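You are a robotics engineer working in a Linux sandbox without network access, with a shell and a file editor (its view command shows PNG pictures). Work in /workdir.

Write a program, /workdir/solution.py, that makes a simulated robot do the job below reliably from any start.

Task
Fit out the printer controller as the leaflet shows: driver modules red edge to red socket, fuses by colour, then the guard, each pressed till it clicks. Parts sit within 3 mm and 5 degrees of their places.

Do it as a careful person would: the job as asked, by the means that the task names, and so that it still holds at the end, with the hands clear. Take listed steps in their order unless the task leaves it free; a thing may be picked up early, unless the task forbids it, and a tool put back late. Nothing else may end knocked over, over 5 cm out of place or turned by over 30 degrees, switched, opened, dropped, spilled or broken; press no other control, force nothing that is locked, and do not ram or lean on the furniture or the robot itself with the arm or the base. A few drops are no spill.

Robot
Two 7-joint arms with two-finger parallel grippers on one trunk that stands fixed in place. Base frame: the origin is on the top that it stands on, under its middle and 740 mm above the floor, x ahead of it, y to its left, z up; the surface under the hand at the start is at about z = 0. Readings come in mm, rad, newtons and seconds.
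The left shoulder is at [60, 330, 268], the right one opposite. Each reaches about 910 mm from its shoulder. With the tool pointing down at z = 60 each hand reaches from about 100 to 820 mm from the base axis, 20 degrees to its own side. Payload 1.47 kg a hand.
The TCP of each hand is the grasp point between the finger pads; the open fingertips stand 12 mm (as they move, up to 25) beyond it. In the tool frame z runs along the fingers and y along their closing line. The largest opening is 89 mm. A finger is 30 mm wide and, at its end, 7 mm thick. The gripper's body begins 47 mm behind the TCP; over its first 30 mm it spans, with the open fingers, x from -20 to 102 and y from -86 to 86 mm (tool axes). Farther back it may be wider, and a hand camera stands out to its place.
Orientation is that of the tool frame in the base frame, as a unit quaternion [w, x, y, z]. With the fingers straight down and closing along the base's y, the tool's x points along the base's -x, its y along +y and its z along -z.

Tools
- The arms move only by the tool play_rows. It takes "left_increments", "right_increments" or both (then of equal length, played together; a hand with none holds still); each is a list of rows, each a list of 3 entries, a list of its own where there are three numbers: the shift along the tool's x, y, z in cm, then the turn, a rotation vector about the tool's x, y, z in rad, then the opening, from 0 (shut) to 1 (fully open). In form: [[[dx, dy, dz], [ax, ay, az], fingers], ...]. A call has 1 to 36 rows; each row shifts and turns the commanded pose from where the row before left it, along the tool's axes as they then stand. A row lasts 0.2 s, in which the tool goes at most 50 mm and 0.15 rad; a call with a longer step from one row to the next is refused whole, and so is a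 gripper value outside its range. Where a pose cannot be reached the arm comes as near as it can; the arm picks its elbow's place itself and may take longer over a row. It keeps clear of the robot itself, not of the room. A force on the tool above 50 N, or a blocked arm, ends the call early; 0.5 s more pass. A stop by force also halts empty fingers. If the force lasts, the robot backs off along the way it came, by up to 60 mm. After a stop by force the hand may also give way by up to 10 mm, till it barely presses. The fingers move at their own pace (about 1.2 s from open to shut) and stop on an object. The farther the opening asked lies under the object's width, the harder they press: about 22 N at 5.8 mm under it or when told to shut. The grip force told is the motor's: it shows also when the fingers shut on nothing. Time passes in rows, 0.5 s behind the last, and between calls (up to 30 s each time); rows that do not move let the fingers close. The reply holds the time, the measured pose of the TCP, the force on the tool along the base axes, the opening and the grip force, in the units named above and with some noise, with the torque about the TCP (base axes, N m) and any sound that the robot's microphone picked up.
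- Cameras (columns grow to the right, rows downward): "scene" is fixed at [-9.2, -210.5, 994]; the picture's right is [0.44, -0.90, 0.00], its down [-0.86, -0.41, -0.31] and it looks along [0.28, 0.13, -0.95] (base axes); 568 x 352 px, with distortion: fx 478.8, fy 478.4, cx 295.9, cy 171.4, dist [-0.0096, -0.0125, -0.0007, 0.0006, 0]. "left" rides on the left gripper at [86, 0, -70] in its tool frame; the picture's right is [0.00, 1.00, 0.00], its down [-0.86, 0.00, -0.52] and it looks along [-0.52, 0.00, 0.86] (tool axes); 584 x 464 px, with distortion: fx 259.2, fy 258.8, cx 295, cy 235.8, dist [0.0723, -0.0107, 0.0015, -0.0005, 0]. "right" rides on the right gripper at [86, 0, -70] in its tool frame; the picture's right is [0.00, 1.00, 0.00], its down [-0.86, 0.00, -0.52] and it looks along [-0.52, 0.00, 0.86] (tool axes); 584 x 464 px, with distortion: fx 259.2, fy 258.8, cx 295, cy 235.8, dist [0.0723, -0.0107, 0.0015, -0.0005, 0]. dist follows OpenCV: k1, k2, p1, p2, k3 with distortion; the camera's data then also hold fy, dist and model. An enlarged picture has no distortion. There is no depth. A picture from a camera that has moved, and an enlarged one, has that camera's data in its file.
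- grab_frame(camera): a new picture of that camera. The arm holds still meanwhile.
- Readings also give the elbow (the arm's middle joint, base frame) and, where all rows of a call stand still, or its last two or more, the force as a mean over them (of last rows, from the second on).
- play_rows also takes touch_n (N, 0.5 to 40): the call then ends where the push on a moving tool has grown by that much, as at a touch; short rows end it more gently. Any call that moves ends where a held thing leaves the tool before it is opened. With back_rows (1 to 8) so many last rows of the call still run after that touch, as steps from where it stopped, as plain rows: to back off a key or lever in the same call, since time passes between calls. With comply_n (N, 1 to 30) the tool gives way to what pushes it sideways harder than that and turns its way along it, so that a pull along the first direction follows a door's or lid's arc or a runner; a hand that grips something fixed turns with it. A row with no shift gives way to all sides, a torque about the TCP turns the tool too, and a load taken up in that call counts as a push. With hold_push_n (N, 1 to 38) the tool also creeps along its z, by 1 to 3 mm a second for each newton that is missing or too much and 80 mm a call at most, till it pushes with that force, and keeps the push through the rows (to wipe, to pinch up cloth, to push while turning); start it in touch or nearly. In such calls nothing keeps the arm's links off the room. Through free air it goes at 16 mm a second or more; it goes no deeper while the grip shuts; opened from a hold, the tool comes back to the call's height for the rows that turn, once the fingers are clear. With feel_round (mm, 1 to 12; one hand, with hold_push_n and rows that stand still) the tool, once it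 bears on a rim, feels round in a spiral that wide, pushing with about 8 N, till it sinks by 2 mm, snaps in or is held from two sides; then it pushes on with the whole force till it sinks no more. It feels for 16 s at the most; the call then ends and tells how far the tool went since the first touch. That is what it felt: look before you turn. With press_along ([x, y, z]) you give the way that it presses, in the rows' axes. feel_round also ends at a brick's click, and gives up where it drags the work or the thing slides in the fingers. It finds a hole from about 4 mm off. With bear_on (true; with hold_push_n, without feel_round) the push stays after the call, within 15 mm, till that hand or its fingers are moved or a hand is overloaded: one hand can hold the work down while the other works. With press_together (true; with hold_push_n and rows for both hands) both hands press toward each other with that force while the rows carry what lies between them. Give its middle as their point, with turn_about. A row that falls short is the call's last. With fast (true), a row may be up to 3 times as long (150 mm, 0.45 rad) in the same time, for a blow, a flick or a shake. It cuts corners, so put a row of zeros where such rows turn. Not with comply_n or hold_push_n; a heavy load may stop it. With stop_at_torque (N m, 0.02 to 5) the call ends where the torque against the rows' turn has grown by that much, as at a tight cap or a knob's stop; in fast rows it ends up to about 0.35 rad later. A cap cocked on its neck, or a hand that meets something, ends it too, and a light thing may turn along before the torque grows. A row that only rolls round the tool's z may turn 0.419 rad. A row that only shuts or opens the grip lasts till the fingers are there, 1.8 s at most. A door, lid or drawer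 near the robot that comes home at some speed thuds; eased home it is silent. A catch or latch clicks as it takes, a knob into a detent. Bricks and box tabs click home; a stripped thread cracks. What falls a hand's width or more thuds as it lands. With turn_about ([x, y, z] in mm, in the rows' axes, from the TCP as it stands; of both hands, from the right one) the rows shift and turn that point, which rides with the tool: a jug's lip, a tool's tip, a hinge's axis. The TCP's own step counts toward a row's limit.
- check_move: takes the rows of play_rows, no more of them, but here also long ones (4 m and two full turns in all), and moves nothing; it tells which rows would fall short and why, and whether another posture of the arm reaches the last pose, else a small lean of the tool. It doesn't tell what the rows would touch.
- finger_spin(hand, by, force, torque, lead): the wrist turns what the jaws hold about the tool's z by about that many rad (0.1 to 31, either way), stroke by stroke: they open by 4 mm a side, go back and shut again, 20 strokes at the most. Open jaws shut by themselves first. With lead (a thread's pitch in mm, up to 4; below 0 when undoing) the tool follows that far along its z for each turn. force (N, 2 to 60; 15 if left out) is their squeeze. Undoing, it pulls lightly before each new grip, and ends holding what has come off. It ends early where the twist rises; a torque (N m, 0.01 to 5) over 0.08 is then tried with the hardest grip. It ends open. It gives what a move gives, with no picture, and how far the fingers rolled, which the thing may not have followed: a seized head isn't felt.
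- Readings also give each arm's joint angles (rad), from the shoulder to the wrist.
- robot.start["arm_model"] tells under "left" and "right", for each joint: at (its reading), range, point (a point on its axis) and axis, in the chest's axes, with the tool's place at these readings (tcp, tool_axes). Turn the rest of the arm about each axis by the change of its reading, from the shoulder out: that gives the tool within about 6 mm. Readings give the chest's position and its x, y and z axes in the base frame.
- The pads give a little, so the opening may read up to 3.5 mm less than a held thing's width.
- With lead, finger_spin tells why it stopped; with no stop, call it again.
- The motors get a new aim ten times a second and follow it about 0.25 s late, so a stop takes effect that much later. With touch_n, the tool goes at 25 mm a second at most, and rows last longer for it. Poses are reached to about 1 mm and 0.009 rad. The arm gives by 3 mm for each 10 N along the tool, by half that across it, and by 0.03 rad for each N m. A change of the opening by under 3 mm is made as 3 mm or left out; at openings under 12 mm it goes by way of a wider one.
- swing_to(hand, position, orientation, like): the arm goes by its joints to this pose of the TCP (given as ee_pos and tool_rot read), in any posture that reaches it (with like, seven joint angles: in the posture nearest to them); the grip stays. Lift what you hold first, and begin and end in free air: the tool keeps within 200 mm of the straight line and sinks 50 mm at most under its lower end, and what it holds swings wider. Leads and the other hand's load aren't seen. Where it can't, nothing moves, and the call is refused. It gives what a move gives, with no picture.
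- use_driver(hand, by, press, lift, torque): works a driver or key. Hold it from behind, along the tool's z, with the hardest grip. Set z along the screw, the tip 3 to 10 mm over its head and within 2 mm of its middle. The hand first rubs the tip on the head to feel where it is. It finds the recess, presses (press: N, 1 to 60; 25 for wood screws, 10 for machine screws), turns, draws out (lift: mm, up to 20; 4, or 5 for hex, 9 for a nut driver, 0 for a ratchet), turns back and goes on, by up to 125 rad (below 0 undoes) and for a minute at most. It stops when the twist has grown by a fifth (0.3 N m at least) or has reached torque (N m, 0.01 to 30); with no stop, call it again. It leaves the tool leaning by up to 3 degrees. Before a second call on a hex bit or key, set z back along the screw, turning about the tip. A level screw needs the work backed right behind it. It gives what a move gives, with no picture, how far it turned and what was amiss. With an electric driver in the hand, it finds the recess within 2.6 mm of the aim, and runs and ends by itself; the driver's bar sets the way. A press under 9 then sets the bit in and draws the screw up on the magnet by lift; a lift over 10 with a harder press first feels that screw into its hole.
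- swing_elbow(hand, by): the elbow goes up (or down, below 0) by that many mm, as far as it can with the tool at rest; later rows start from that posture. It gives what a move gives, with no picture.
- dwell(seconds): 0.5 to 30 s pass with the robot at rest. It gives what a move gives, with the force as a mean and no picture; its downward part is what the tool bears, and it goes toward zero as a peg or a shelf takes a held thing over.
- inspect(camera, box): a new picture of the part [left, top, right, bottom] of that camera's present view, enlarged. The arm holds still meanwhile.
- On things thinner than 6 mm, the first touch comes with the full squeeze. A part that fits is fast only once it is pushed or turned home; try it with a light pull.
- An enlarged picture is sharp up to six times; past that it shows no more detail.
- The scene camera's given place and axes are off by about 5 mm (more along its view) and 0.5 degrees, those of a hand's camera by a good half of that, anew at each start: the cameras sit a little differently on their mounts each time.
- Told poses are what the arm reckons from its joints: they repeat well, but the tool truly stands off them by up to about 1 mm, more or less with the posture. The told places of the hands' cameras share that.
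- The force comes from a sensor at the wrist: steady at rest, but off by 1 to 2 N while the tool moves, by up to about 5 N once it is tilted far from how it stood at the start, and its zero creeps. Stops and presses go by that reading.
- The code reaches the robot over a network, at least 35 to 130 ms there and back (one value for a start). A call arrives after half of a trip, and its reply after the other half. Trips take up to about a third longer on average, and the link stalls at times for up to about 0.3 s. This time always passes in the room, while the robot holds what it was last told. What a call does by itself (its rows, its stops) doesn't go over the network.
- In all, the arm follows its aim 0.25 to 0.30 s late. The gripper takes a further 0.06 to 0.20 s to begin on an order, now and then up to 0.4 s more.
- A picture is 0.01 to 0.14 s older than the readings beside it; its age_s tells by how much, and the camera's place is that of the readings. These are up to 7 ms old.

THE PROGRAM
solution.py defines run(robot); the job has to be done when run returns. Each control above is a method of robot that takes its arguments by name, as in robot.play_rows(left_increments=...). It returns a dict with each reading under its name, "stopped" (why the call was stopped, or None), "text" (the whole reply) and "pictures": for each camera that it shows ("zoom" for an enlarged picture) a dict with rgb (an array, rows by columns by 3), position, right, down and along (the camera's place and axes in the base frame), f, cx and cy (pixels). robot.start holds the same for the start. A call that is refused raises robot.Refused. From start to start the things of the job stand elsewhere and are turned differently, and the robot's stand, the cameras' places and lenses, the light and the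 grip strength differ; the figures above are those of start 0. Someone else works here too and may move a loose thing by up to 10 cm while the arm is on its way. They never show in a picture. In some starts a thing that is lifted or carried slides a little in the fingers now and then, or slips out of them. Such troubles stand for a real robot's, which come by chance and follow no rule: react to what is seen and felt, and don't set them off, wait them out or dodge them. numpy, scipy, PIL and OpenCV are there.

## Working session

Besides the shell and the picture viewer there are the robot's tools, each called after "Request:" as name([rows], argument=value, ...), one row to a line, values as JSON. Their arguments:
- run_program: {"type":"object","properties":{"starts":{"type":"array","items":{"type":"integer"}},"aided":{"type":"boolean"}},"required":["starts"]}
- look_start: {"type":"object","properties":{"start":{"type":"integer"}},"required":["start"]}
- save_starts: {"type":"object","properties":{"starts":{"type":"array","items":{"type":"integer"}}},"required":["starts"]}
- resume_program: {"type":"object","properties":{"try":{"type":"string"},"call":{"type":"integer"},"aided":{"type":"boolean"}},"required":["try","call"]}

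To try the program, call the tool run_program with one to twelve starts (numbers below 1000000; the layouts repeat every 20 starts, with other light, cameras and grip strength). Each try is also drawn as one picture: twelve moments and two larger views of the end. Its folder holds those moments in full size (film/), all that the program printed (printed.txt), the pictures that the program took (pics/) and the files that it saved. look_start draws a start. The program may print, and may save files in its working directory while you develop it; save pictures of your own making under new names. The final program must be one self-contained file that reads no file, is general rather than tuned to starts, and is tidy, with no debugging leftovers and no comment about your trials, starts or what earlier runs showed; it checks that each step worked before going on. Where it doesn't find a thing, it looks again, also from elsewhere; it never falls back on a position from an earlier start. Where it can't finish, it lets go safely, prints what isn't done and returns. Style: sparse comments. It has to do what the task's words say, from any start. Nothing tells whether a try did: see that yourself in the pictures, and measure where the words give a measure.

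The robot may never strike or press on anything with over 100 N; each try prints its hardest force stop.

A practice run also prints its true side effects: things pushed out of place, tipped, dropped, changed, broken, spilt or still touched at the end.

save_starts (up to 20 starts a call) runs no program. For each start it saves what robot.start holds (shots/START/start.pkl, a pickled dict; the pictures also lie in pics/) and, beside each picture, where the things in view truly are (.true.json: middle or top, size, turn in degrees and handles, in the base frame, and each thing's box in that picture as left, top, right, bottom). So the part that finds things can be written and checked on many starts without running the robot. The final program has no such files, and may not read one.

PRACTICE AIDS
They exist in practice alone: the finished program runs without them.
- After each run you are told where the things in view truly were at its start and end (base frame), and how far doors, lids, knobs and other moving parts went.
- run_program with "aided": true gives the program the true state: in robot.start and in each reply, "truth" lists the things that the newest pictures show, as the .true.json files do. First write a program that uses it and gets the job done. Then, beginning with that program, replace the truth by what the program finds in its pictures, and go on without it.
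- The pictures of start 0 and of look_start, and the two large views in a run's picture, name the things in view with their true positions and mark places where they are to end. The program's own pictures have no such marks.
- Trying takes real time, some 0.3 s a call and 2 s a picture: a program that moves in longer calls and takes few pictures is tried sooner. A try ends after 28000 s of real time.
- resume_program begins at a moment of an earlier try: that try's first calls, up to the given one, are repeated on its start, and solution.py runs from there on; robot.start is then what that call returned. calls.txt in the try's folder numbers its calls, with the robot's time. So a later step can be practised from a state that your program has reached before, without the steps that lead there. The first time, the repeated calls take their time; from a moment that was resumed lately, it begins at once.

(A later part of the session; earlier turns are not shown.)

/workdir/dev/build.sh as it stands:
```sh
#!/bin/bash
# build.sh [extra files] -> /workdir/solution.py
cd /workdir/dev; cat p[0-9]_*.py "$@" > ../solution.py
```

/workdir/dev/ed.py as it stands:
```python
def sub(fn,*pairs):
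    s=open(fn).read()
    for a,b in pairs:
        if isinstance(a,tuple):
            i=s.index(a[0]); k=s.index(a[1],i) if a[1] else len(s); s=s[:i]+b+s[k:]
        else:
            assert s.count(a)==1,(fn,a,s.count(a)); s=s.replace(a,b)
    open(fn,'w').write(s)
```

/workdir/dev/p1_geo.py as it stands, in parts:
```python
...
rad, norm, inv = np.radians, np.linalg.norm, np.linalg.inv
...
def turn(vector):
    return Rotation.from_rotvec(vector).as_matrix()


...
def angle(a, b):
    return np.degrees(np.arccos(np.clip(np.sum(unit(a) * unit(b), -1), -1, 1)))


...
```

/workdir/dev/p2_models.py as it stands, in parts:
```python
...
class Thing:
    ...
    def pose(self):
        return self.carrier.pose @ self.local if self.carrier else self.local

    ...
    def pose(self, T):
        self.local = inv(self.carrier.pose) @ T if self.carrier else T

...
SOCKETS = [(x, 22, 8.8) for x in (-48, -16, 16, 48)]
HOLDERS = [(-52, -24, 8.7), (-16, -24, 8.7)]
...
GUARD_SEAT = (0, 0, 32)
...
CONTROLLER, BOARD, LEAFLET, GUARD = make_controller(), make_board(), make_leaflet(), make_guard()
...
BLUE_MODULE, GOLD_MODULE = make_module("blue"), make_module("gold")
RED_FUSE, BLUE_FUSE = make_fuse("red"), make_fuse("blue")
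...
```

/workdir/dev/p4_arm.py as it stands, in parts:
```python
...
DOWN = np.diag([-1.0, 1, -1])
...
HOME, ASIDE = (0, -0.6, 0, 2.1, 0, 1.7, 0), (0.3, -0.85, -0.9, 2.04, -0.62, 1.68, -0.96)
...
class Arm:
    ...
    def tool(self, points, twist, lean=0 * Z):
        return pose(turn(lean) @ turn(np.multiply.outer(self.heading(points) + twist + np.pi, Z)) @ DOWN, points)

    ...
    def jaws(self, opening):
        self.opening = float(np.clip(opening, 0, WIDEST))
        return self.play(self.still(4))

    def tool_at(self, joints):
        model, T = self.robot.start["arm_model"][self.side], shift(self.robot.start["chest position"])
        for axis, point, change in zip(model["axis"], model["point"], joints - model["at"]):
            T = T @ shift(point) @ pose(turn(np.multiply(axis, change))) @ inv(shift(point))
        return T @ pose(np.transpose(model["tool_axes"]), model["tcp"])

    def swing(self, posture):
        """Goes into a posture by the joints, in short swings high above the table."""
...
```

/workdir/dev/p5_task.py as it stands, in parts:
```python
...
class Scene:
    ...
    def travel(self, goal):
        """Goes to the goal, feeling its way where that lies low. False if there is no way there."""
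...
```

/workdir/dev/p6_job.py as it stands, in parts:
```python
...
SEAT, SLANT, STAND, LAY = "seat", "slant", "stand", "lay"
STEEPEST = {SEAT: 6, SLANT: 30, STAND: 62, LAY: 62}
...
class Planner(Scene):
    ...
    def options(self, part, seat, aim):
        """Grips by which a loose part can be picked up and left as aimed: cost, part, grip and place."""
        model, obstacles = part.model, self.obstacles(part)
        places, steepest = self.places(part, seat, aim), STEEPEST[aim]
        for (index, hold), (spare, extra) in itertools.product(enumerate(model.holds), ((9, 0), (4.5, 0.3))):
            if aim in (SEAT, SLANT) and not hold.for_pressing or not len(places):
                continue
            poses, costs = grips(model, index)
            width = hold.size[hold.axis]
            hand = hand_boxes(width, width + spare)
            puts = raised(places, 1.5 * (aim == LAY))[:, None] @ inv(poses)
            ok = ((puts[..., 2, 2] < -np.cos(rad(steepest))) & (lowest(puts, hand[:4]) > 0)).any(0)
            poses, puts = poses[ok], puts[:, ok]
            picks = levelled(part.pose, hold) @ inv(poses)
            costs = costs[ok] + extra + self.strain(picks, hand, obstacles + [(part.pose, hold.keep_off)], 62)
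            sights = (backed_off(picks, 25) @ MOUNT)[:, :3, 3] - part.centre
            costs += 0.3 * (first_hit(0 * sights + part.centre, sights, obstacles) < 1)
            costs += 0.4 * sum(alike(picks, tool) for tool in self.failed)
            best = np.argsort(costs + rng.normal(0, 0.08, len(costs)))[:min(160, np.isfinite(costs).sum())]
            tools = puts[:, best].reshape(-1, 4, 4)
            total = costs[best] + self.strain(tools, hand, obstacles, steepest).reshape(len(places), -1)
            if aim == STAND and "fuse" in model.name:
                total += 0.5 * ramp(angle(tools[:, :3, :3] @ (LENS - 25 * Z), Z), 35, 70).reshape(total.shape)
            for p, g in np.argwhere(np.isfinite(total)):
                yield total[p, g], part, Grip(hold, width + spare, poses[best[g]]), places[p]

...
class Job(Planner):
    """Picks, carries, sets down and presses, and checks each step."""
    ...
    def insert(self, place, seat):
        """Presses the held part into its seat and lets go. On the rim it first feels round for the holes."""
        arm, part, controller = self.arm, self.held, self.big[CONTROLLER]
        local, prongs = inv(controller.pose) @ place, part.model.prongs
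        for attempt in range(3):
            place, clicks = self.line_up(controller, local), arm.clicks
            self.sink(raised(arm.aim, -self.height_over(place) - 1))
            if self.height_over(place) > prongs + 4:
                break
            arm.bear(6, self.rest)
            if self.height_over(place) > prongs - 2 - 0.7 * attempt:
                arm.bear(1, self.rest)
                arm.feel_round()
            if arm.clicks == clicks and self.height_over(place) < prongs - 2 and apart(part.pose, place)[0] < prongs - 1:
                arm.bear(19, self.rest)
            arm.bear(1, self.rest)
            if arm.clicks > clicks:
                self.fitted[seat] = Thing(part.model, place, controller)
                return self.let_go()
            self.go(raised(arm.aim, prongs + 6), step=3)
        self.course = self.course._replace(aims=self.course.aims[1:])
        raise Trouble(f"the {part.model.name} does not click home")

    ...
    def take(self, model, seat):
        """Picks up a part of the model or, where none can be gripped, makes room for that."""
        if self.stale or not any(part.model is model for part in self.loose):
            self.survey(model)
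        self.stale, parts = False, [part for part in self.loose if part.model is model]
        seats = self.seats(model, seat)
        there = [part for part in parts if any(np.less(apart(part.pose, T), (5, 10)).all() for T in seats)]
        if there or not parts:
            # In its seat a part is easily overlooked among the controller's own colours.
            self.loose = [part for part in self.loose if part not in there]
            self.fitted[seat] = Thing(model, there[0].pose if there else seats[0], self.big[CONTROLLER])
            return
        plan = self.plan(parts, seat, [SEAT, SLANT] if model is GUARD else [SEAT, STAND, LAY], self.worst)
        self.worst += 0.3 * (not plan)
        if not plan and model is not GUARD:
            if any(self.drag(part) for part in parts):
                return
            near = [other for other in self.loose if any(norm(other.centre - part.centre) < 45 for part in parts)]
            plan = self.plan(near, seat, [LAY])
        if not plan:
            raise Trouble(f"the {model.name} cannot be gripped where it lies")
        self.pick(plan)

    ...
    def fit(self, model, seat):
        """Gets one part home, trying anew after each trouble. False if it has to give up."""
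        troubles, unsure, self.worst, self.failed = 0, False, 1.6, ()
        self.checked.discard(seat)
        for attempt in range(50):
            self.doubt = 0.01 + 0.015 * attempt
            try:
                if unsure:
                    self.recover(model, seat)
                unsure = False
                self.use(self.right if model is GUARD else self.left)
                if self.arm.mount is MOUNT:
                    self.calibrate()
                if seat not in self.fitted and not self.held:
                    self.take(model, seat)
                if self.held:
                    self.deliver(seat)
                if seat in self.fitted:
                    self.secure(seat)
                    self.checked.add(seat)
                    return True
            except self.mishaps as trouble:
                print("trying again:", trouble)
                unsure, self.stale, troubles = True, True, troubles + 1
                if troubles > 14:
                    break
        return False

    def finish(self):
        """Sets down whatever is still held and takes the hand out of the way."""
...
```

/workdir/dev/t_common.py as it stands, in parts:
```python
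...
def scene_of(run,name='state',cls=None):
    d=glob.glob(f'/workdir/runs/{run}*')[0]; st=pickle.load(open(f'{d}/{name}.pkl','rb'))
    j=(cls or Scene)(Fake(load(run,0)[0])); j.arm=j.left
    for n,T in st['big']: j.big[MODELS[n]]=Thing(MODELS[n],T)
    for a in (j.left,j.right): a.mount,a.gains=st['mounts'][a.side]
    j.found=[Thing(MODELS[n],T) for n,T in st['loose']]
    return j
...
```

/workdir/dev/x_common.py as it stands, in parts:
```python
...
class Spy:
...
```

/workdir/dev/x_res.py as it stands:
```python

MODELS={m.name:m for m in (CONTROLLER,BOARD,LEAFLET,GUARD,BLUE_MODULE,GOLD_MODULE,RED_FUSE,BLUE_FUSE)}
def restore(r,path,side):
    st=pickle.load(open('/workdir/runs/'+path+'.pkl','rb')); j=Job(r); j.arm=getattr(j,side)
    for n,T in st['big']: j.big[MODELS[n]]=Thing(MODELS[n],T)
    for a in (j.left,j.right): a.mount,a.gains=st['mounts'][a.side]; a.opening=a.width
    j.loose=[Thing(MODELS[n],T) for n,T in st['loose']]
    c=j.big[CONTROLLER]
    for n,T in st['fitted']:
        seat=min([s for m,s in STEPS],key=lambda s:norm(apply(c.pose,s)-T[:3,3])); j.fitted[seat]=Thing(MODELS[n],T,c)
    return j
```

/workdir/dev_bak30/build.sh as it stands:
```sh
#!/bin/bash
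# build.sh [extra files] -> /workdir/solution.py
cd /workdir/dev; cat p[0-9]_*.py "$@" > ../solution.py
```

```bash
cd /workdir/runs; ls */map.txt; for f in */map.txt; do echo $f; cat $f | cut -c1-150; done | head -120
```

```text
025_start30/map.txt
026_start30/map.txt
027_start30/map.txt
025_start30/map.txt
park False [ 350.4 -529.7  333. ] [-3.04 -1.77  0.41  1.96  1.21  2.7   3.06] [356.9, -321.1, 258.1]
w20 z 75 b20   --    --    --    --    --    --    --    --    --    --    --    --    -- 
w20 z 75 b55  136o  136o  136o  150b  171b  136o  136o  136o  157o  150o  136o  136o  136b
w20 z140 b20   --    --    --    --    --    --    --    --    --    --    --    --    -- 
w20 z140 b55  157o  150o  150o  150o  199o  220o  206o  157o  150o  150o  157o  157o  157o
w88 z 75 b20   --    --    --    --    --    --    --    --    --    --    --    --    -- 
w88 z 75 b55  136o  143b  136o  150b  171b  136o  136o  143o  157o  150o  136o  136o  136b
w88 z140 b20   --    --    --    --    --    --    --    --    --    --    --    --    -- 
w88 z140 b55  157o  150o  178o  171o  199o  220o  206o  157o  178o  171o  157o  157o  157o
back False [ 350.6 -529.1  333.2] [-3.04 -1.77  0.42  1.96  1.2   2.7   3.06] [356.9, -321.1, 258.1]
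w20 z 75 b20   --    --    --    --    --    --    --    --    --    --    --    --    -- 
w20 z 75 b55  136o  136o  136o  150b  171b  136o  136o  136o  157o  150o  136o  136o  136b
w20 z140 b20   --    --    --    --    --    --    --    --    --    --    --    --    -- 
w20 z140 b55  157o  150o  150o  150o  199o  220o  206o  157o  150o  150o  157o  157o  157o
far False [ 350.6 -529.1  333.2] [-3.04 -1.77  0.42  1.96  1.2   2.7   3.06] [356.9, -321.1, 258.1]
w20 z 75 b20   --    --    --    --    --    --    --    --    --    --    --    --    -- 
w20 z 75 b55  136o  136o  136o  150b  171b  136o  136o  136o  157o  150o  136o  136o  136b
w20 z140 b20   --    --    --    --    --    --    --    --    --    --    --    --    -- 
w20 z140 b55  157o  150o  150o  150o  199o  220o  206o  157o  150o  150o  157o  157o  157o
front False [ 350.6 -529.1  333.2] [-3.04 -1.77  0.42  1.96  1.2   2.7   3.06] [356.9, -321.1, 258.1]
w20 z 75 b20   --    --    --    --    --    --    --    --    --    --    --    --    -- 
w20 z 75 b55  136o  136o  136o  150b  171b  136o  136o  136o  157o  150o  136o  136o  136b
w20 z140 b20   --    --    --    --    --    --    --    --    --    --    --    --    -- 
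w20 z140 b55  157o  150o  150o  150o  199o  220o  206o  157o  150o  150o  157o  157o  157o
026_start30/map.txt
park True [ 229.3 -659.4  339.6] [-0.53 -0.42 -0.45  2.08 -0.18  1.44 -1.4 ] [-15.9, -312.1, 555.0]
w20 z 75 b20  136o  143o  164b  171b  143o  150o  143o  143o  143o  143o  150o  150o  185o
w20 z 75 b55  171o  171o  171o  171o  171o  171o  178o  185o  171o  171o  171o  171o  171o
w20 z140 b20  143o  171o  199o  171o  150o  143o  136o  157o  157o  143o  143o  150o  164o
w20 z140 b55  178o  178o  178o  206o  227o  178o  185o  185o  178o  185o  185o  178o  178o
w88 z 75 b20  150b  143o  164b  171b  143o  150o  150o  143o  143o  143o  150o  150o  185o
w88 z 75 b55  171o  171o  171o  171o  171o  171o  178o  185o  171o  171o  171o  171o  171o
w88 z140 b20  143o  171o  199o  171o  150o  143o  143o  157o  157o  143o  143o  150o  164o
w88 z140 b55  178o  178o  178o  206o  227o  178o  185o  185o  178o  185o  185o  178o  178o
side True [  59.4 -699.1  340.2] [-0.77 -0.48 -0.62  2.08 -0.27  1.47 -1.31] [-30.0, -284.9, 547.9]
w20 z 75 b20  157o  157o  164o  171b  157o  171o  157o  157o  157o  157o  164o  164o  192o
w20 z 75 b55  178o  178o  171o  171o  178o  171o  171o  178o  171o  171o  178o  171o  178o
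w20 z140 b20  164o  178o  213o  185o  171o  164o  164o  171o  171o  171o  164o  164o  171o
w20 z140 b55  178o  178o  178o  185o  220o  199o  192o  192o  178o  185o  185o  185o  178o
back True [-170.8 -638.6  340. ] [-1.08 -0.56 -0.85  2.02 -0.41  1.51 -1.19] [-33.1, -238.1, 535.1]
w20 z 75 b20  171o  171o  171o  171o  171o  178o  178o  171o  171o  171o  171o  171o  199o
w20 z 75 b55  171o  178o  178o  178o  178o  178o  178o  178o  178o  178o  178o  178o  178o
w20 z140 b20  178o  178o  220o  220o  178o  178o  178o  178o  185o  185o  171o  178o  185o
w20 z140 b55  178o  178o  178o  178o  206o  199o  178o  192o  185o  178o  178o  178o  178o
far False [-170.8 -638.6  340. ] [-1.08 -0.56 -0.85  2.02 -0.41  1.51 -1.19] [-33.1, -238.1, 535.1]
w20 z 75 b20  171o  171o  171o  171o  171o  178o  178o  171o  171o  171o  171o  171o  199o
w20 z 75 b55  171o  178o  178o  178o  178o  178o  178o  178o  178o  178o  178o  178o  178o
w20 z140 b20  178o  178o  220o  220o  178o  178o  178o  178o  185o  185o  171o  178o  185o
w20 z140 b55  178o  178o  178o  178o  206o  199o  178o  192o  185o  178o  178o  178o  178o
front True [ 599.3 -640.1  330. ] [-0.51  0.6  -0.02  0.92  0.01  1.62 -0.  ] [241.0, -433.1, 481.0]
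w20 z 75 b20  185o  185o  185o  185o  185o  185o  185o  185o  185o  185o  185o  185o  199o
w20 z 75 b55  171o  171o  171o  171o  171o  171o  178o  178o  171o  171o  171o  171o  171o
w20 z140 b20  185o  185o  185o  185o  185o  185o  192o  185o  185o  185o  185o  185o  192o
w20 z140 b55  178o  185o  178o  206o  220o  178o  178o  192o  185o  185o  185o  178o  178o
027_start30/map.txt
time: 17.1
left_ee_pos: [380.0, 0.1, 300.0]
left_tool_rot: [0.0, 0.921, -0.39, 0.001]
left_wrist_force: [0.3, 0.2, 0.2]
left_wrist_torque: [-0.02, 0.04, -0.01]
left_width: 88.9
left_grip_force: 0.0
left_joint angles: [0.496, -0.072, 0.297, 1.911, 0.019, 1.297, -0.017]
left_elbow: [77.9, 302.9, 564.0
e60 [ 229.3 -659.7  340.3] [ 0.  0. -1.] [ 0.28 -0.8  -0.91  2.04 -0.6   1.65 -0.98] [-110.0, -421.0, 495.0]
w20 z 75 b20  129b  115b  164b  171b  129b  122b  129b  115b  122b  122b  115b  122b  129b lean 0
w20 z 75 b55  115o  122o  115o  150b  171b  136b  129o  129o  115o  115o  122o  115o  129b lean 0
w20 z140 b20  122o  122o  150o  164o  122o  122o  122o  108o  115o  115o  115o  122o  122o lean 0
w20 z140 b55  129o  129o  157o  178o  164o  129o  129o  129o  136o  136o  136o  122o  129b lean 0
w88 z 75 b20  150b  122b  164b  171b  129b  143b  150b  122b  122b  122b  115b  143b  150b lean 0
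w88 z 75 b55  129b  143b  122o  150b  171b  136b  129o  143b  122o  115o  122o  115o  129b lean 0
w88 z140 b20  150o  122o  150o  164o  122o  136o  150o  115o  115o  115o  115o  136o  150o lean 0
w88 z140 b55  129o  143o  157o  178o  164o  129o  129o  143o  136o  136o  136o  122o  129b lean 0
w20 z 75 b20  115b  108b  129b  143o  108b  108b  115b  108b  108b  101b  108b  108b  115b lean 18
w20 z 75 b55  101b  101b  101b  115b  136o  108b  101b  101b  101b   ok    ok   101b  101b lean 18
time: 38.6
left_ee_pos: [380.1, 0.1, 299.7]
left_tool_rot: [0.0, 0.921, -0.39, 0.001]
left_wrist_force: [0.2, 0.5, 0.1]
left_wrist_torque: [-0.07, 0.02, -0.01]
left_width: 19.9
left_grip_force: 0.1
left_joint angles: [0.496, -0.072, 0.297, 1.911, 0.019, 1.297, -0.017]
left_elbow: [77.9, 303.0, 564.1
e120 [ 229.3 -659.7  340. ] [ 0.  0. -1.] [ 0.55 -1.08 -0.91  2.   -0.81  1.87 -0.77] [-125.1, -493.0, 435.0]
w20 z 75 b20  129b  115b  164b  171b  129b  122b  129b  115b  122b  122b  115b  122b  129b lean 0
w20 z 75 b55  108o  122b  115b  150b  171b  136b  115b  122b  108o  115b  115b  115b  129b lean 0
w20 z140 b20  122o  115o  157o  164o  122o  122o  122o  115o  122o  122o  122o  122o  122o lean 0
w20 z140 b55  115o  122o  136o  164o  164o  129o  115o  122o  122o  122o  122o  115o  129b lean 0
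w88 z 75 b20  150b  122b  164b  171b  129b  143b  150b  122b  122b  122b  115b  143b  150b lean 0
w88 z 75 b55  129b  143b  122b  150b  171b  136b  129b  143b  122b  115b  115b  115b  129b lean 0
w88 z140 b20  150o  115o  157o  164o  122o  143o  150o  115o  122o  122o  122o  143o  150o lean 0
w88 z140 b55  129o  150o  136o  164o  164o  129o  129o  150o  122o  122o  122o  115o  129b lean 0
w20 z 75 b20  115b  108b  136o  143o  108b  108b  115b  108b  108b  101b  108b  108b  115b lean 18
w20 z 75 b55  101b  101b  101b  115b  136o  108b  101b  101b  101b  101b   ok   101b  101b lean 18
swing [ 328.5 -767.5  168.3] [ 0.12  0.09 -0.99] [ 0.9 -0.8 -1.7  1.9 -0.7  1.2 -1. ] [-33.0, -530.9, 467.0]
w20 z 75 b20  129b  115b  164b  171b  129b  122b  129b  115b  122b  122b  115b  122b  129b lean 0
w20 z 75 b55  108b  122b  115b  150b  171b  136b  115b  122b  108b  122o  122o  115b  129b lean 0
w20 z140 b20  122o  122o  157o  164o  115o  122o  122o  115o  129o  129o  122o  122o  122o lean 0
w20 z140 b55  115o  122o  115o  143o  164o  129o  115o  122o  108o  115o  115o  115o  129b lean 0
w88 z 75 b20  150b  122b  164b  171b  129b  143b  150b  122b  122b  122b  115b  143b  150b lean 0
w88 z 75 b55  129b  143b  122b  150b  171b  136b  129b  143b  122b  122o  122o  115b  129b lean 0
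w88 z140 b20  143o  122o  157o  164o  115o  143o  143o  115o  129o  129o  122o  143o  143o lean 0
w88 z140 b55  136o  150o  122o  143o  164o  129o  136o  150o  122o  115o  115o  115o  136b lean 0
w20 z 75 b20  115b  108b  136o  143o  108b  108b  115b  108b  108b  101b  108b  108b  115b lean 18
w20 z 75 b55  101b  101b  101b  122b  143o  108b  101b  101b  101b  101b   ok   101b  101b lean 18
swing2 [ 478.7 -680.6  118. ] [-0.05  0.11 -0.99] [ 1.5  -0.91 -1.89  1.7  -0.81  1.31 -0.99] [91.9, -575.0, 434.1]
w20 z 75 b20  129b  115b  164b  171b  129b  122b  129b  115b  122b  122b  115b  122b  129b lean 0
w20 z 75 b55  108o  122b  115b  150b  171b  136b  115b  122o  108o  122o  122o  115b  129b lean 0
w20 z140 b20  122o  115o  157o  157o  115o  115o  122o  115o  129o  129o  115o  122o  122o lean 0
w20 z140 b55  115o  122o  115o  150o  164o  122o  122o  122o  115o  122o  129o  122o  129b lean 0
w88 z 75 b20  150b  122b  164b  171b  129b  143b  150b  122b  122b  122b  115b  143b  150b lean 0
w88 z 75 b55  129b  143b  122b  150b  171b  136b  129b  143b  122b  122o  122o  115b  129b lean 0
w88 z140 b20  143o  115o  157o  157o  115o  136o  143o  115o  129o  129o  115o  136o  143o lean 0
w88 z140 b55  136o  150o  115o  150o  164o  122o  136o  150o  115o  122o  129o  122o  136b lean 0
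w20 z 75 b20  115b  108b  129b  136b  108b  108b  115b  108b  108b  101b  108b  108b  108b lean 18
w20 z 75 b55  101b  101b  101b  122b  143o  108b  101b  101b  101b   ok    ok   101b  101b lean 18
True [ 0.55 -0.69 -0.02  2.34 -0.01  1.49 -1.03]
```

```bash
cd /workdir/dev; cat > t_aside.py <<'E'
from t_common import *
j=scene_of('034_start70','plan101',Job); R=j.right
for q1 in (0.3,0.6,0.9,1.1,1.3):
  for goal in ((230,-660,340),(300,-660,340)):
    def f(x):
        T=R.tool_at(np.r_[q1,x]); return np.r_[T[:3,3]-goal,100*(T[:3,2]+Z),3*(x-np.array(ASIDE[1:]))]
    s=least_squares(f,ASIDE[1:]); T=R.tool_at(np.r_[q1,s.x]); print(q1,s.x.round(2),T[:3,3].round(),T[:3,2].round(2))
print(R.robot.start['arm_model']['right']['range'])
E
python3 t_aside.py
```

```text
Traceback (most recent call last):
  File "/workdir/dev/t_aside.py", line 7, in <module>
    s=least_squares(f,ASIDE[1:]); T=R.tool_at(np.r_[q1,s.x]); print(q1,s.x.round(2),T[:3,3].round(),T[:3,2].round(2))
  File "/workdir/dev/t_aside.py", line 6, in f
    T=R.tool_at(np.r_[q1,x]); return np.r_[T[:3,3]-goal,100*(T[:3,2]+Z),3*(x-np.array(ASIDE[1:]))]
  File "/workdir/dev/p4_arm.py", line 145, in tool_at
    model, T = self.robot.start["arm_model"][self.side], shift(self.robot.start["chest position"])
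               ~~~~~~~~~~~~~~~~^^^^^^^^^^^^^
KeyError: 'arm_model'
```

```bash
cd /workdir/dev; ls ../shots/0; sed -i "s/^for q1 in/R.robot.start=pickle.load(open('..\/shots\/0\/start.pkl','rb'))\nfor q1 in/" t_aside.py; python3 t_aside.py
```

```text
pics
start.pkl
0.3 [-0.82 -0.91  2.03 -0.62  1.67 -0.96] [ 230. -660.  340.] [ 0. -0. -1.]
0.3 [-0.51 -0.96  1.95 -0.41  1.51 -0.96] [ 300. -660.  340.] [ 0. -0. -1.]
0.6 [-1.13 -0.9   1.99 -0.85  1.91 -0.96] [ 230. -660.  340.] [-0.  0. -1.]
0.6 [-0.79 -1.04  1.92 -0.66  1.66 -0.96] [ 300. -660.  340.] [ 0. -0. -1.]
0.9 [-1.43 -0.76  1.95 -1.05  2.23 -0.96] [ 230. -660.  340.] [-0.  0. -1.]
0.9 [-1.16 -0.96  1.87 -0.95  1.97 -0.96] [ 300. -660.  340.] [-0.  0. -1.]
1.1 [-1.59 -0.63  1.92 -1.16  2.45 -0.96] [ 230. -660.  340.] [-0.  0. -1.]
1.1 [-1.39 -0.83  1.84 -1.11  2.2  -0.96] [ 300. -660.  340.] [-0.  0. -1.]
1.3 [-1.71 -0.47  1.89 -1.25  2.65 -0.96] [ 230. -660.  340.] [-0.  0. -1.]
1.3 [-1.56 -0.67  1.82 -1.26  2.44 -0.96] [ 300. -660.  340.] [-0.  0. -1.]
[[-3.05433, 3.05433], [-2.02458, 2.05949], [-3.05433, 3.05433], [-0.05236, 3.15905], [-3.05433, 3.05433], [-1.65806, 3.10669], [-3.05433, 3.05433]]
```

```bash
cd /workdir/dev; cat > /tmp/e.py <<'E'
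from ed import sub
sub('p6_job.py',
("""        places, steepest = self.places(part, seat, aim), STEEPEST[aim]
""","""        if aim == SLANT and model is not GUARD and part.pose[2, 2] < 0.97:
            return
        places, steepest = self.places(part, seat, aim), STEEPEST[aim]
"""),
("self.course = self.course._replace(aims=self.course.aims[1:])","self.course = self.course._replace(aims=[STAND, LAY])"),
("[SEAT, SLANT] if model is GUARD else [SEAT, STAND, LAY], self.worst","[SEAT, SLANT] + [STAND, LAY] * (model is not GUARD), self.worst"),
("for attempt in range(50):","for attempt in range(40):"))
E
PYTHONPATH=. python3 /tmp/e.py
cat > x12.py <<'E'


import re
def keepmap(j,robot,out,name):
    L=j.left
    for z in (85,140):
        for b in (20,55,80,100):
            u=np.array([np.cos(rad(b)),np.sin(rad(b)),0]); row=[]
            for h in range(-240,121,30):
                Rm=turn(Z*(rad(h)+np.pi))@DOWN
                P=lambda r:pose(Rm,np.array([60,-330,z])+u*r)
                hs=np.linspace(-45,h,5)
                pre=[pose(turn(Z*(rad(a)+np.pi))@DOWN,(380,-50,200)) for a in hs[1:]]+[P(240)]
                rows=L.rows(pre,400,1.2); n=len(rows)
                rows=L.rows(pre+[P(r) for r in range(233,94,-7)],400,1.2)
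                r=robot.check_move(left_increments=rows).get('left hand would fall short')
                if not r: row.append('  ok '); continue
                m=re.search(r'\(row (\d+): ([^;]*)',str(r)); k=int(m.group(1))
                row.append(f"{240-7*(k-n):4d}{'o' if 'other' in m.group(2) else 'b' if 'body' in m.group(2) else 'j' if 'joint' in m.group(2) else '?'}" if k>n else '  -- ')
            print(f'{name} z{z:3d} b{b:3d}',' '.join(row),file=out)
def run(robot):
    r=Spy(robot); j=restore(r,'034_start70/plan101','left'); out=open('map.txt','w',buffering=1)
    j.left.jaws(24); j.travel(j.left.tool(np.array([380.,0,300]),0))
    keepmap(j,robot,out,'old')
    j.right.swing((0.9,-1.16,-0.96,1.87,-0.95,1.97,-0.96)); print(j.right.joints,j.right.reply['right_elbow'],file=out)
    keepmap(j,robot,out,'new')
    j.right.swing(ASIDE)
    print(j.fit(GOLD_MODULE,SOCKETS[3]))
    STEEPEST[SEAT]=-1
    opts=Job.options
    def only(self,part,seat,aim):
        for o in opts(self,part,seat,aim):
            if aim!=SLANT or part.model is GUARD or angle(o[2].pose[:3,2],-Z)>19: yield o
    Job.options=only
    print(j.fit(RED_FUSE,HOLDERS[0]),j.fit(BLUE_FUSE,HOLDERS[1]))
    STEEPEST[SEAT]=6
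    j.right.swing((0.9,-1.16,-0.96,1.87,-0.95,1.97,-0.96))
    print(j.fit(GUARD,GUARD_SEAT)); j.finish()
E
./build.sh x_common.py x6.py x_res.py x12.py; sed -n 622,640p ../runs/034_start70/log.txt | cut -c1-160
```

```text
   height 0.34
[512] l 4  t=876.7 p=[393.2, 311.2, 32.4] w=24.0/0 F=[1.1, -0.4, -0.2] el=543 q=[-0.5, 0.2, 0.2, 2.5, 0.8, 0.9, 0.5]  
[513] l 7  t=878.7 p=[393.2, 310.8, 56.9] w=24.0/0 F=[1.1, -0.5, -0.1] el=551 q=[-0.5, 0.1, 0.2, 2.5, 0.7, 1.0, 0.6]  
[515] l 27  t=884.7 p=[384.3, 261.9, 130.4] w=88.9/0 F=[0.2, 0.1, -0.2] el=560 q=[-0.2, -0.3, 0.4, 2.7, 0.2, 0.8, -1.7]  
[518] l 19  t=889.2 p=[415.7, 287.7, 131.2] w=88.9/0 F=[0.2, 0.1, -0.1] el=561 q=[-0.5, -0.3, 0.6, 2.6, 0.2, 0.8, -0.0]  
   find gold module 2 [390. 286.  15.] 0.76 111 tilt 0 zoom#110
< lay 24s 
< deliver 36s 
> use z#111
< use 0s 
> take z#111
> plan z#111
[520] check: ['row 19, 20 (row 19: the arm would meet the other arm; short by 10.0 mm and 0.035 rad; another posture of the arm reaches the last pose)']
[521] check: ['row 19, 20 (row 19: the arm would meet the other arm; short by 21.0 mm and 0.14 rad; no clear posture reaches the last pose from here; it does wi
< plan 13s gold module at [389. 286.  18.] tilt 0 -> stand axis 1 w 15.0 open 24.0 lean 5 twist 89 hold at [ 0.   0.  22.2] phi 5
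> pick z#111
[524] l 19  t=901.8 p=[388.3, 285.2, 80.8] w=23.5/0 F=[0.3, 0.2, -0.2] el=556 q=[-0.7, -0.3, 1.0, 2.7, 0.3, 0.6, 1.4]  
[525] l 6 {'touch_n': 5} t=903.6 p=[388.3, 285.1, 64.7] w=23.5/0 F=[0.3, -0.1, 0.1] el=559 q=[-0.8, -0.2, 1.0, 2.7, 0.2, 0.6, 1.4]  
   track gold module 0.90 d=[ 0.97  0.1  -0.01] 0.4deg zoom#111
```

```bash
cd /workdir/dev; sed -i 's/plan101/plan111/' x12.py; ./build.sh x_common.py x6.py x_res.py x12.py; grep -n -E "^ *(51[0-9]|52[0-4])\b" ../runs/034_start70/calls.txt | cut -c1-120; head -3 ../runs/034_start70/calls.txt; grep -n "t=889.2\|889\.[0-9]" ../runs/034_start70/calls.txt | cut -c1-120
```

```text
510:510 872.5 s play_rows
511:511 875.1 s play_rows
512:512 876.7 s play_rows
513:513 878.7 s play_rows
514:514 878.7 s check_move
515:515 884.7 s play_rows
516:516 884.8 s inspect
517:517 884.9 s check_move
518:518 889.2 s play_rows
519:519 889.3 s inspect
520:520 891.2 s check_move
521:521 891.3 s check_move
522:522 896.4 s check_move
523:523 896.4 s check_move
524:524 901.8 s play_rows
1 0.1 s check_move
2 7.8 s play_rows
3 8.8 s swing_to
518:518 889.2 s play_rows
519:519 889.3 s inspect
1107:1107 1889.4 s play_rows
1673:1673 2889.4 s play_rows
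```

Request:
resume_program(try="034_start70", call=518, aided=true)

```text
start 70: the program ran to its end; ended at 3539 s after 1678 calls; force stops 0; side effects: none; picture: runs/035_start70/film.png
truly, at the start (base frame, mm): printer controller middle [203.0, -172.0, 40.0], turned 166.0 degrees; blue driver module middle [246.0, 68.0, 16.0], turned 102.0 degrees; blue driver module middle [151.0, -36.0, 12.0], turned -177.0 degrees; blue driver module middle [258.0, -67.0, 7.0], turned 101.0 degrees; gold driver module middle [153.0, 90.0, 7.0], turned -45.0 degrees; red blade fuse middle [336.0, -54.0, 2.0], turned -113.0 degrees; blue blade fuse middle [337.0, 2.0, 2.0], turned -122.0 degrees; board guard middle [197.0, -478.0, 20.0], turned -134.0 degrees; controller leaflet middle [471.0, -169.0, 133.0], turned -85.0 degrees; module board middle [240.0, 15.0, 10.0], turned -90.0 degrees; guard board middle [223.0, -387.0, 5.0], turned -71.0 degrees
truly, at the end (base frame, mm): printer controller middle [144.0, -173.0, 40.0], turned 167.0 degrees; blue driver module middle [186.0, -205.0, 53.0], turned 167.0 degrees; blue driver module middle [155.0, -198.0, 53.0], turned 167.0 degrees; blue driver module middle [124.0, -190.0, 53.0], turned 167.0 degrees; gold driver module middle [93.0, -183.0, 53.0], turned 167.0 degrees; red blade fuse middle [201.0, -161.0, 51.0], turned 167.0 degrees; blue blade fuse middle [165.0, -153.0, 51.0], turned 167.0 degrees; board guard middle [330.0, -554.0, 16.0], turned -40.0 degrees; guard board middle [222.0, -387.0, 5.0], turned -71.0 degrees
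True
trying again: the left arm was stopped: stopped in row 7 (left hand): the held thing left the tool; the commanded pose is now the measured one
trying again: the left arm was stopped: stopped in row 20 (left hand): the held thing left the tool; the commanded pose is now the measured one
True True
trying again: the orange guard does not click home
trying again: the part is not where it was set down
trying again: the orange guard does not lie in the fingers as it should
trying again: the part is not where it was set down
trying again: the orange guard does not click home
trying again: the part is not where it was set down
trying again: the orange guard does not lie in the fingers as it should
trying again: the part is not where it was set down
trying again: the orange guard is not in its seat
trying again: the orange guard is not in its seat
trying again: the right arm was stopped: stopped in row 5 (right hand): the held thing left the tool; the commanded pose is now the measured one
trying again: the orange guard is not in its seat
trying again: the orange guard does not lie in the fingers as it should
trying again: the right arm was stopped: stopped in row 6 (right hand): the force on the tool changed by as much as was asked; the commanded pose now lies on the row's line, as far along as the tool got
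trying again: the orange guard is not in its seat
False
```

```bash
cd /workdir/runs/035_start70; cat map.txt; grep -n -E "^(< plan|!!!|> drag|< is_home|< line_up)" log.txt | cut -c1-200
```

```text
old z 85 b 20  128b  121b  156b  170b  128b  121b  128b  114b  121b  121b  114b  121b  128b
old z 85 b 55  121o  121o  121o  149b  163b  135b  135o  128o  121o  121o  121o  121o  135b
old z 85 b 80  156o  156o  156o  156o  163b  163b  163o  170o  163o  156o  156o  156o  177b
old z 85 b100   --   170o  170o  170o  170o  170o  170o  170o  184o  177o  170o   --    -- 
old z140 b 20  128o  121o  156o  163o  121o  121o  128o  107o  114o  114o  114o  121o  128o
old z140 b 55  128o  128o  156o  177o  170o  128o  128o  128o  142o  135o  142o  128o  128b
old z140 b 80  163o  170o  170o  177o  212o  184o  170o  163o  163o  170o  177o  177o  170b
old z140 b100   --   177o  177o  177o  177o  226o  205o  184o  177o  177o  184o  184o   -- 
[0.857, -1.107, -0.981, 1.878, -0.913, 1.92, -0.991] [-70.1, -546.9, 424.8]
new z 85 b 20  128b  121b  163b  170b  128b  121b  128o  114o  121b  121b  114o  121b  128b
new z 85 b 55  114o  121b  114b  149b  170b  135b  114b  121b  114b  121o  121o  114b  135b
new z 85 b 80  114o  121b  121b  114o  163b  163b  121b  128o  121o  114o  121o  114o  177b
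new z 85 b100   --   135o  135o  135o  135o  170b  156b  149o  149o  135o  135o   --    -- 
new z140 b 20  128o  121o  156o  163o  114o  121o  128o  114o  128o  128o  121o  121o  128o
new z140 b 55  114o  128o  114o  149o  163o  128o  114o  128o  107o  114o  114o  114o  128b
new z140 b 80  121o  121o  121o  156o  170o  163o  128o  121o  121o  128o  128o  128o  170b
new z140 b100   --   149o  149o  142o  184o  191o  156o  149o  149o  149o  156o  156o   -- 
21:< plan 6s gold module at [389. 286.  18.] tilt 0 -> slant axis 1 w 15.0 open 24.0 lean 20 twist -90 hold at [ 0.   0.  24.5] phi 20
50:< line_up 4s miss [-0.01  0.38 -8.77] 0.2deg
97:< is_home 9s True off [ 0.01 -0.02 -0.43] tilt 0.4
103:< plan 1s red fuse at [333. -53.   3.] tilt 86 -> stand axis 0 w 19.2 open 28.2 lean 51 twist 33 hold at [-12.    0.   24.5] phi 35
147:< line_up 17s miss [ 0.1   0.12 -9.49] 0.2deg
163:< plan 2s red fuse at [295. -15.  24.] tilt 0 -> slant axis 1 w 5.4 open 14.4 lean 20 twist -34 hold at [-5.   0.  20.4] phi 20
196:< line_up 15s miss [-0.05 -0.13 -9.55] 0.2deg
246:< is_home 12s True off [-0.43 -0.07 -0.08] tilt 1.0
252:< plan 2s blue fuse at [334.   4.   3.] tilt 86 -> lay axis 0 w 19.2 open 28.2 lean 21 twist 18 hold at [-12.    0.   23.7] phi 65
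270:!!! TROUBLE in deliver: the left arm was stopped: stopped in row 7 (left hand): the held thing left the tool; the commanded pose is now the measured one z#20
292:< plan 1s NONE
293:> drag z#27
315:< plan 3s blue fuse at [361.  98.   3.] tilt 86 -> lay axis 0 w 19.2 open 28.2 lean 1 twist 24 hold at [ 5.  0. 23.] phi 85
355:< plan 2s blue fuse at [388. 278.   3.] tilt 85 -> stand axis 0 w 19.2 open 28.2 lean 60 twist 80 hold at [-12.    0.   24.5] phi 25
374:!!! TROUBLE in deliver: the left arm was stopped: stopped in row 20 (left hand): the held thing left the tool; the commanded pose is now the measured one z#35
397:< plan 2s blue fuse at [296. 139.   2.] tilt 88 -> stand axis 0 w 19.2 open 28.2 lean 58 twist 106 hold at [-12.   0.  26.] phi 30
429:< line_up 8s miss [-0.34 -0.08 -9.27] 0.4deg
467:< plan 3s blue fuse at [294. -15.  24.] tilt 0 -> slant axis 1 w 5.4 open 14.4 lean 20 twist -35 hold at [-5.   0.  21.1] phi 20
512:< line_up 33s miss [  0.69   0.36 -10.2 ] 0.4deg
539:< is_home 6s True off [ 0.    0.1  -0.04] tilt 0.6
609:< plan 3s orange guard at [ 196. -478.   21.] tilt 0 -> seat axis 1 w 14.0 open 23.0 lean 0 twist -86 hold at [ 0.   0.  19.2] phi 0
658:< line_up 35s miss [  0.8    0.54 -13.19] 0.2deg
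662:!!! TROUBLE in insert: the orange guard does not click home z#121
693:!!! TROUBLE in put_aside: the part is not where it was set down z#128
717:< plan 3s orange guard at [ 332. -555.   18.] tilt 3 -> seat axis 1 w 14.0 open 23.0 lean 3 twist 0 hold at [ 0.   0.  19.2] phi 0
730:!!! TROUBLE in check_held: the orange guard does not lie in the fingers as it should z#143
758:!!! TROUBLE in put_aside: the part is not where it was set down z#150
782:< plan 3s orange guard at [ 330. -557.   18.] tilt 3 -> seat axis 1 w 14.0 open 23.0 lean 3 twist 0 hold at [ 0.   0.  20.7] phi 5
829:< line_up 29s miss [ -0.12   0.35 -14.72] 0.3deg
833:!!! TROUBLE in insert: the orange guard does not click home z#176
858:!!! TROUBLE in put_aside: the part is not where it was set down z#183
882:< plan 3s orange guard at [ 330. -554.   18.] tilt 3 -> seat axis 1 w 14.0 open 23.0 lean 8 twist 0 hold at [ 5.   0.  17.7] phi 5
903:!!! TROUBLE in check_held: the orange guard does not lie in the fingers as it should z#201
931:!!! TROUBLE in put_aside: the part is not where it was set down z#208
987:!!! TROUBLE in is_home: the orange guard is not in its seat z#261
1040:!!! TROUBLE in is_home: the orange guard is not in its seat z#315
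1061:< plan 3s orange guard at [ 335. -560.   18.] tilt 3 -> seat axis 1 w 14.0 open 23.0 lean 3 twist 1 hold at [-5.  0. 17.] phi 0
1080:!!! TROUBLE in deliver: the right arm was stopped: stopped in row 5 (right hand): the held thing left the tool; the commanded pose is now the measured one z#331
1121:!!! TROUBLE in is_home: the orange guard is not in its seat z#379
1142:< plan 2s orange guard at [ 319. -531.   18.] tilt 3 -> seat axis 1 w 14.0 open 23.0 lean 3 twist -5 hold at [ 0.   0.  18.5] phi 0
1157:!!! TROUBLE in check_held: the orange guard does not lie in the fingers as it should z#395
1196:< plan 3s orange guard at [ 242. -421.   22.] tilt 0 -> seat axis 1 w 14.0 open 23.0 lean 0 twist 1 hold at [ 0.   0.  19.2] phi 0
1222:!!! TROUBLE in line_up: the right arm was stopped: stopped in row 6 (right hand): the force on the tool changed by as much as was asked; the commanded pose now lies on the row's line, as far alon
1313:!!! TROUBLE in is_home: the orange guard is not in its seat z#486
```

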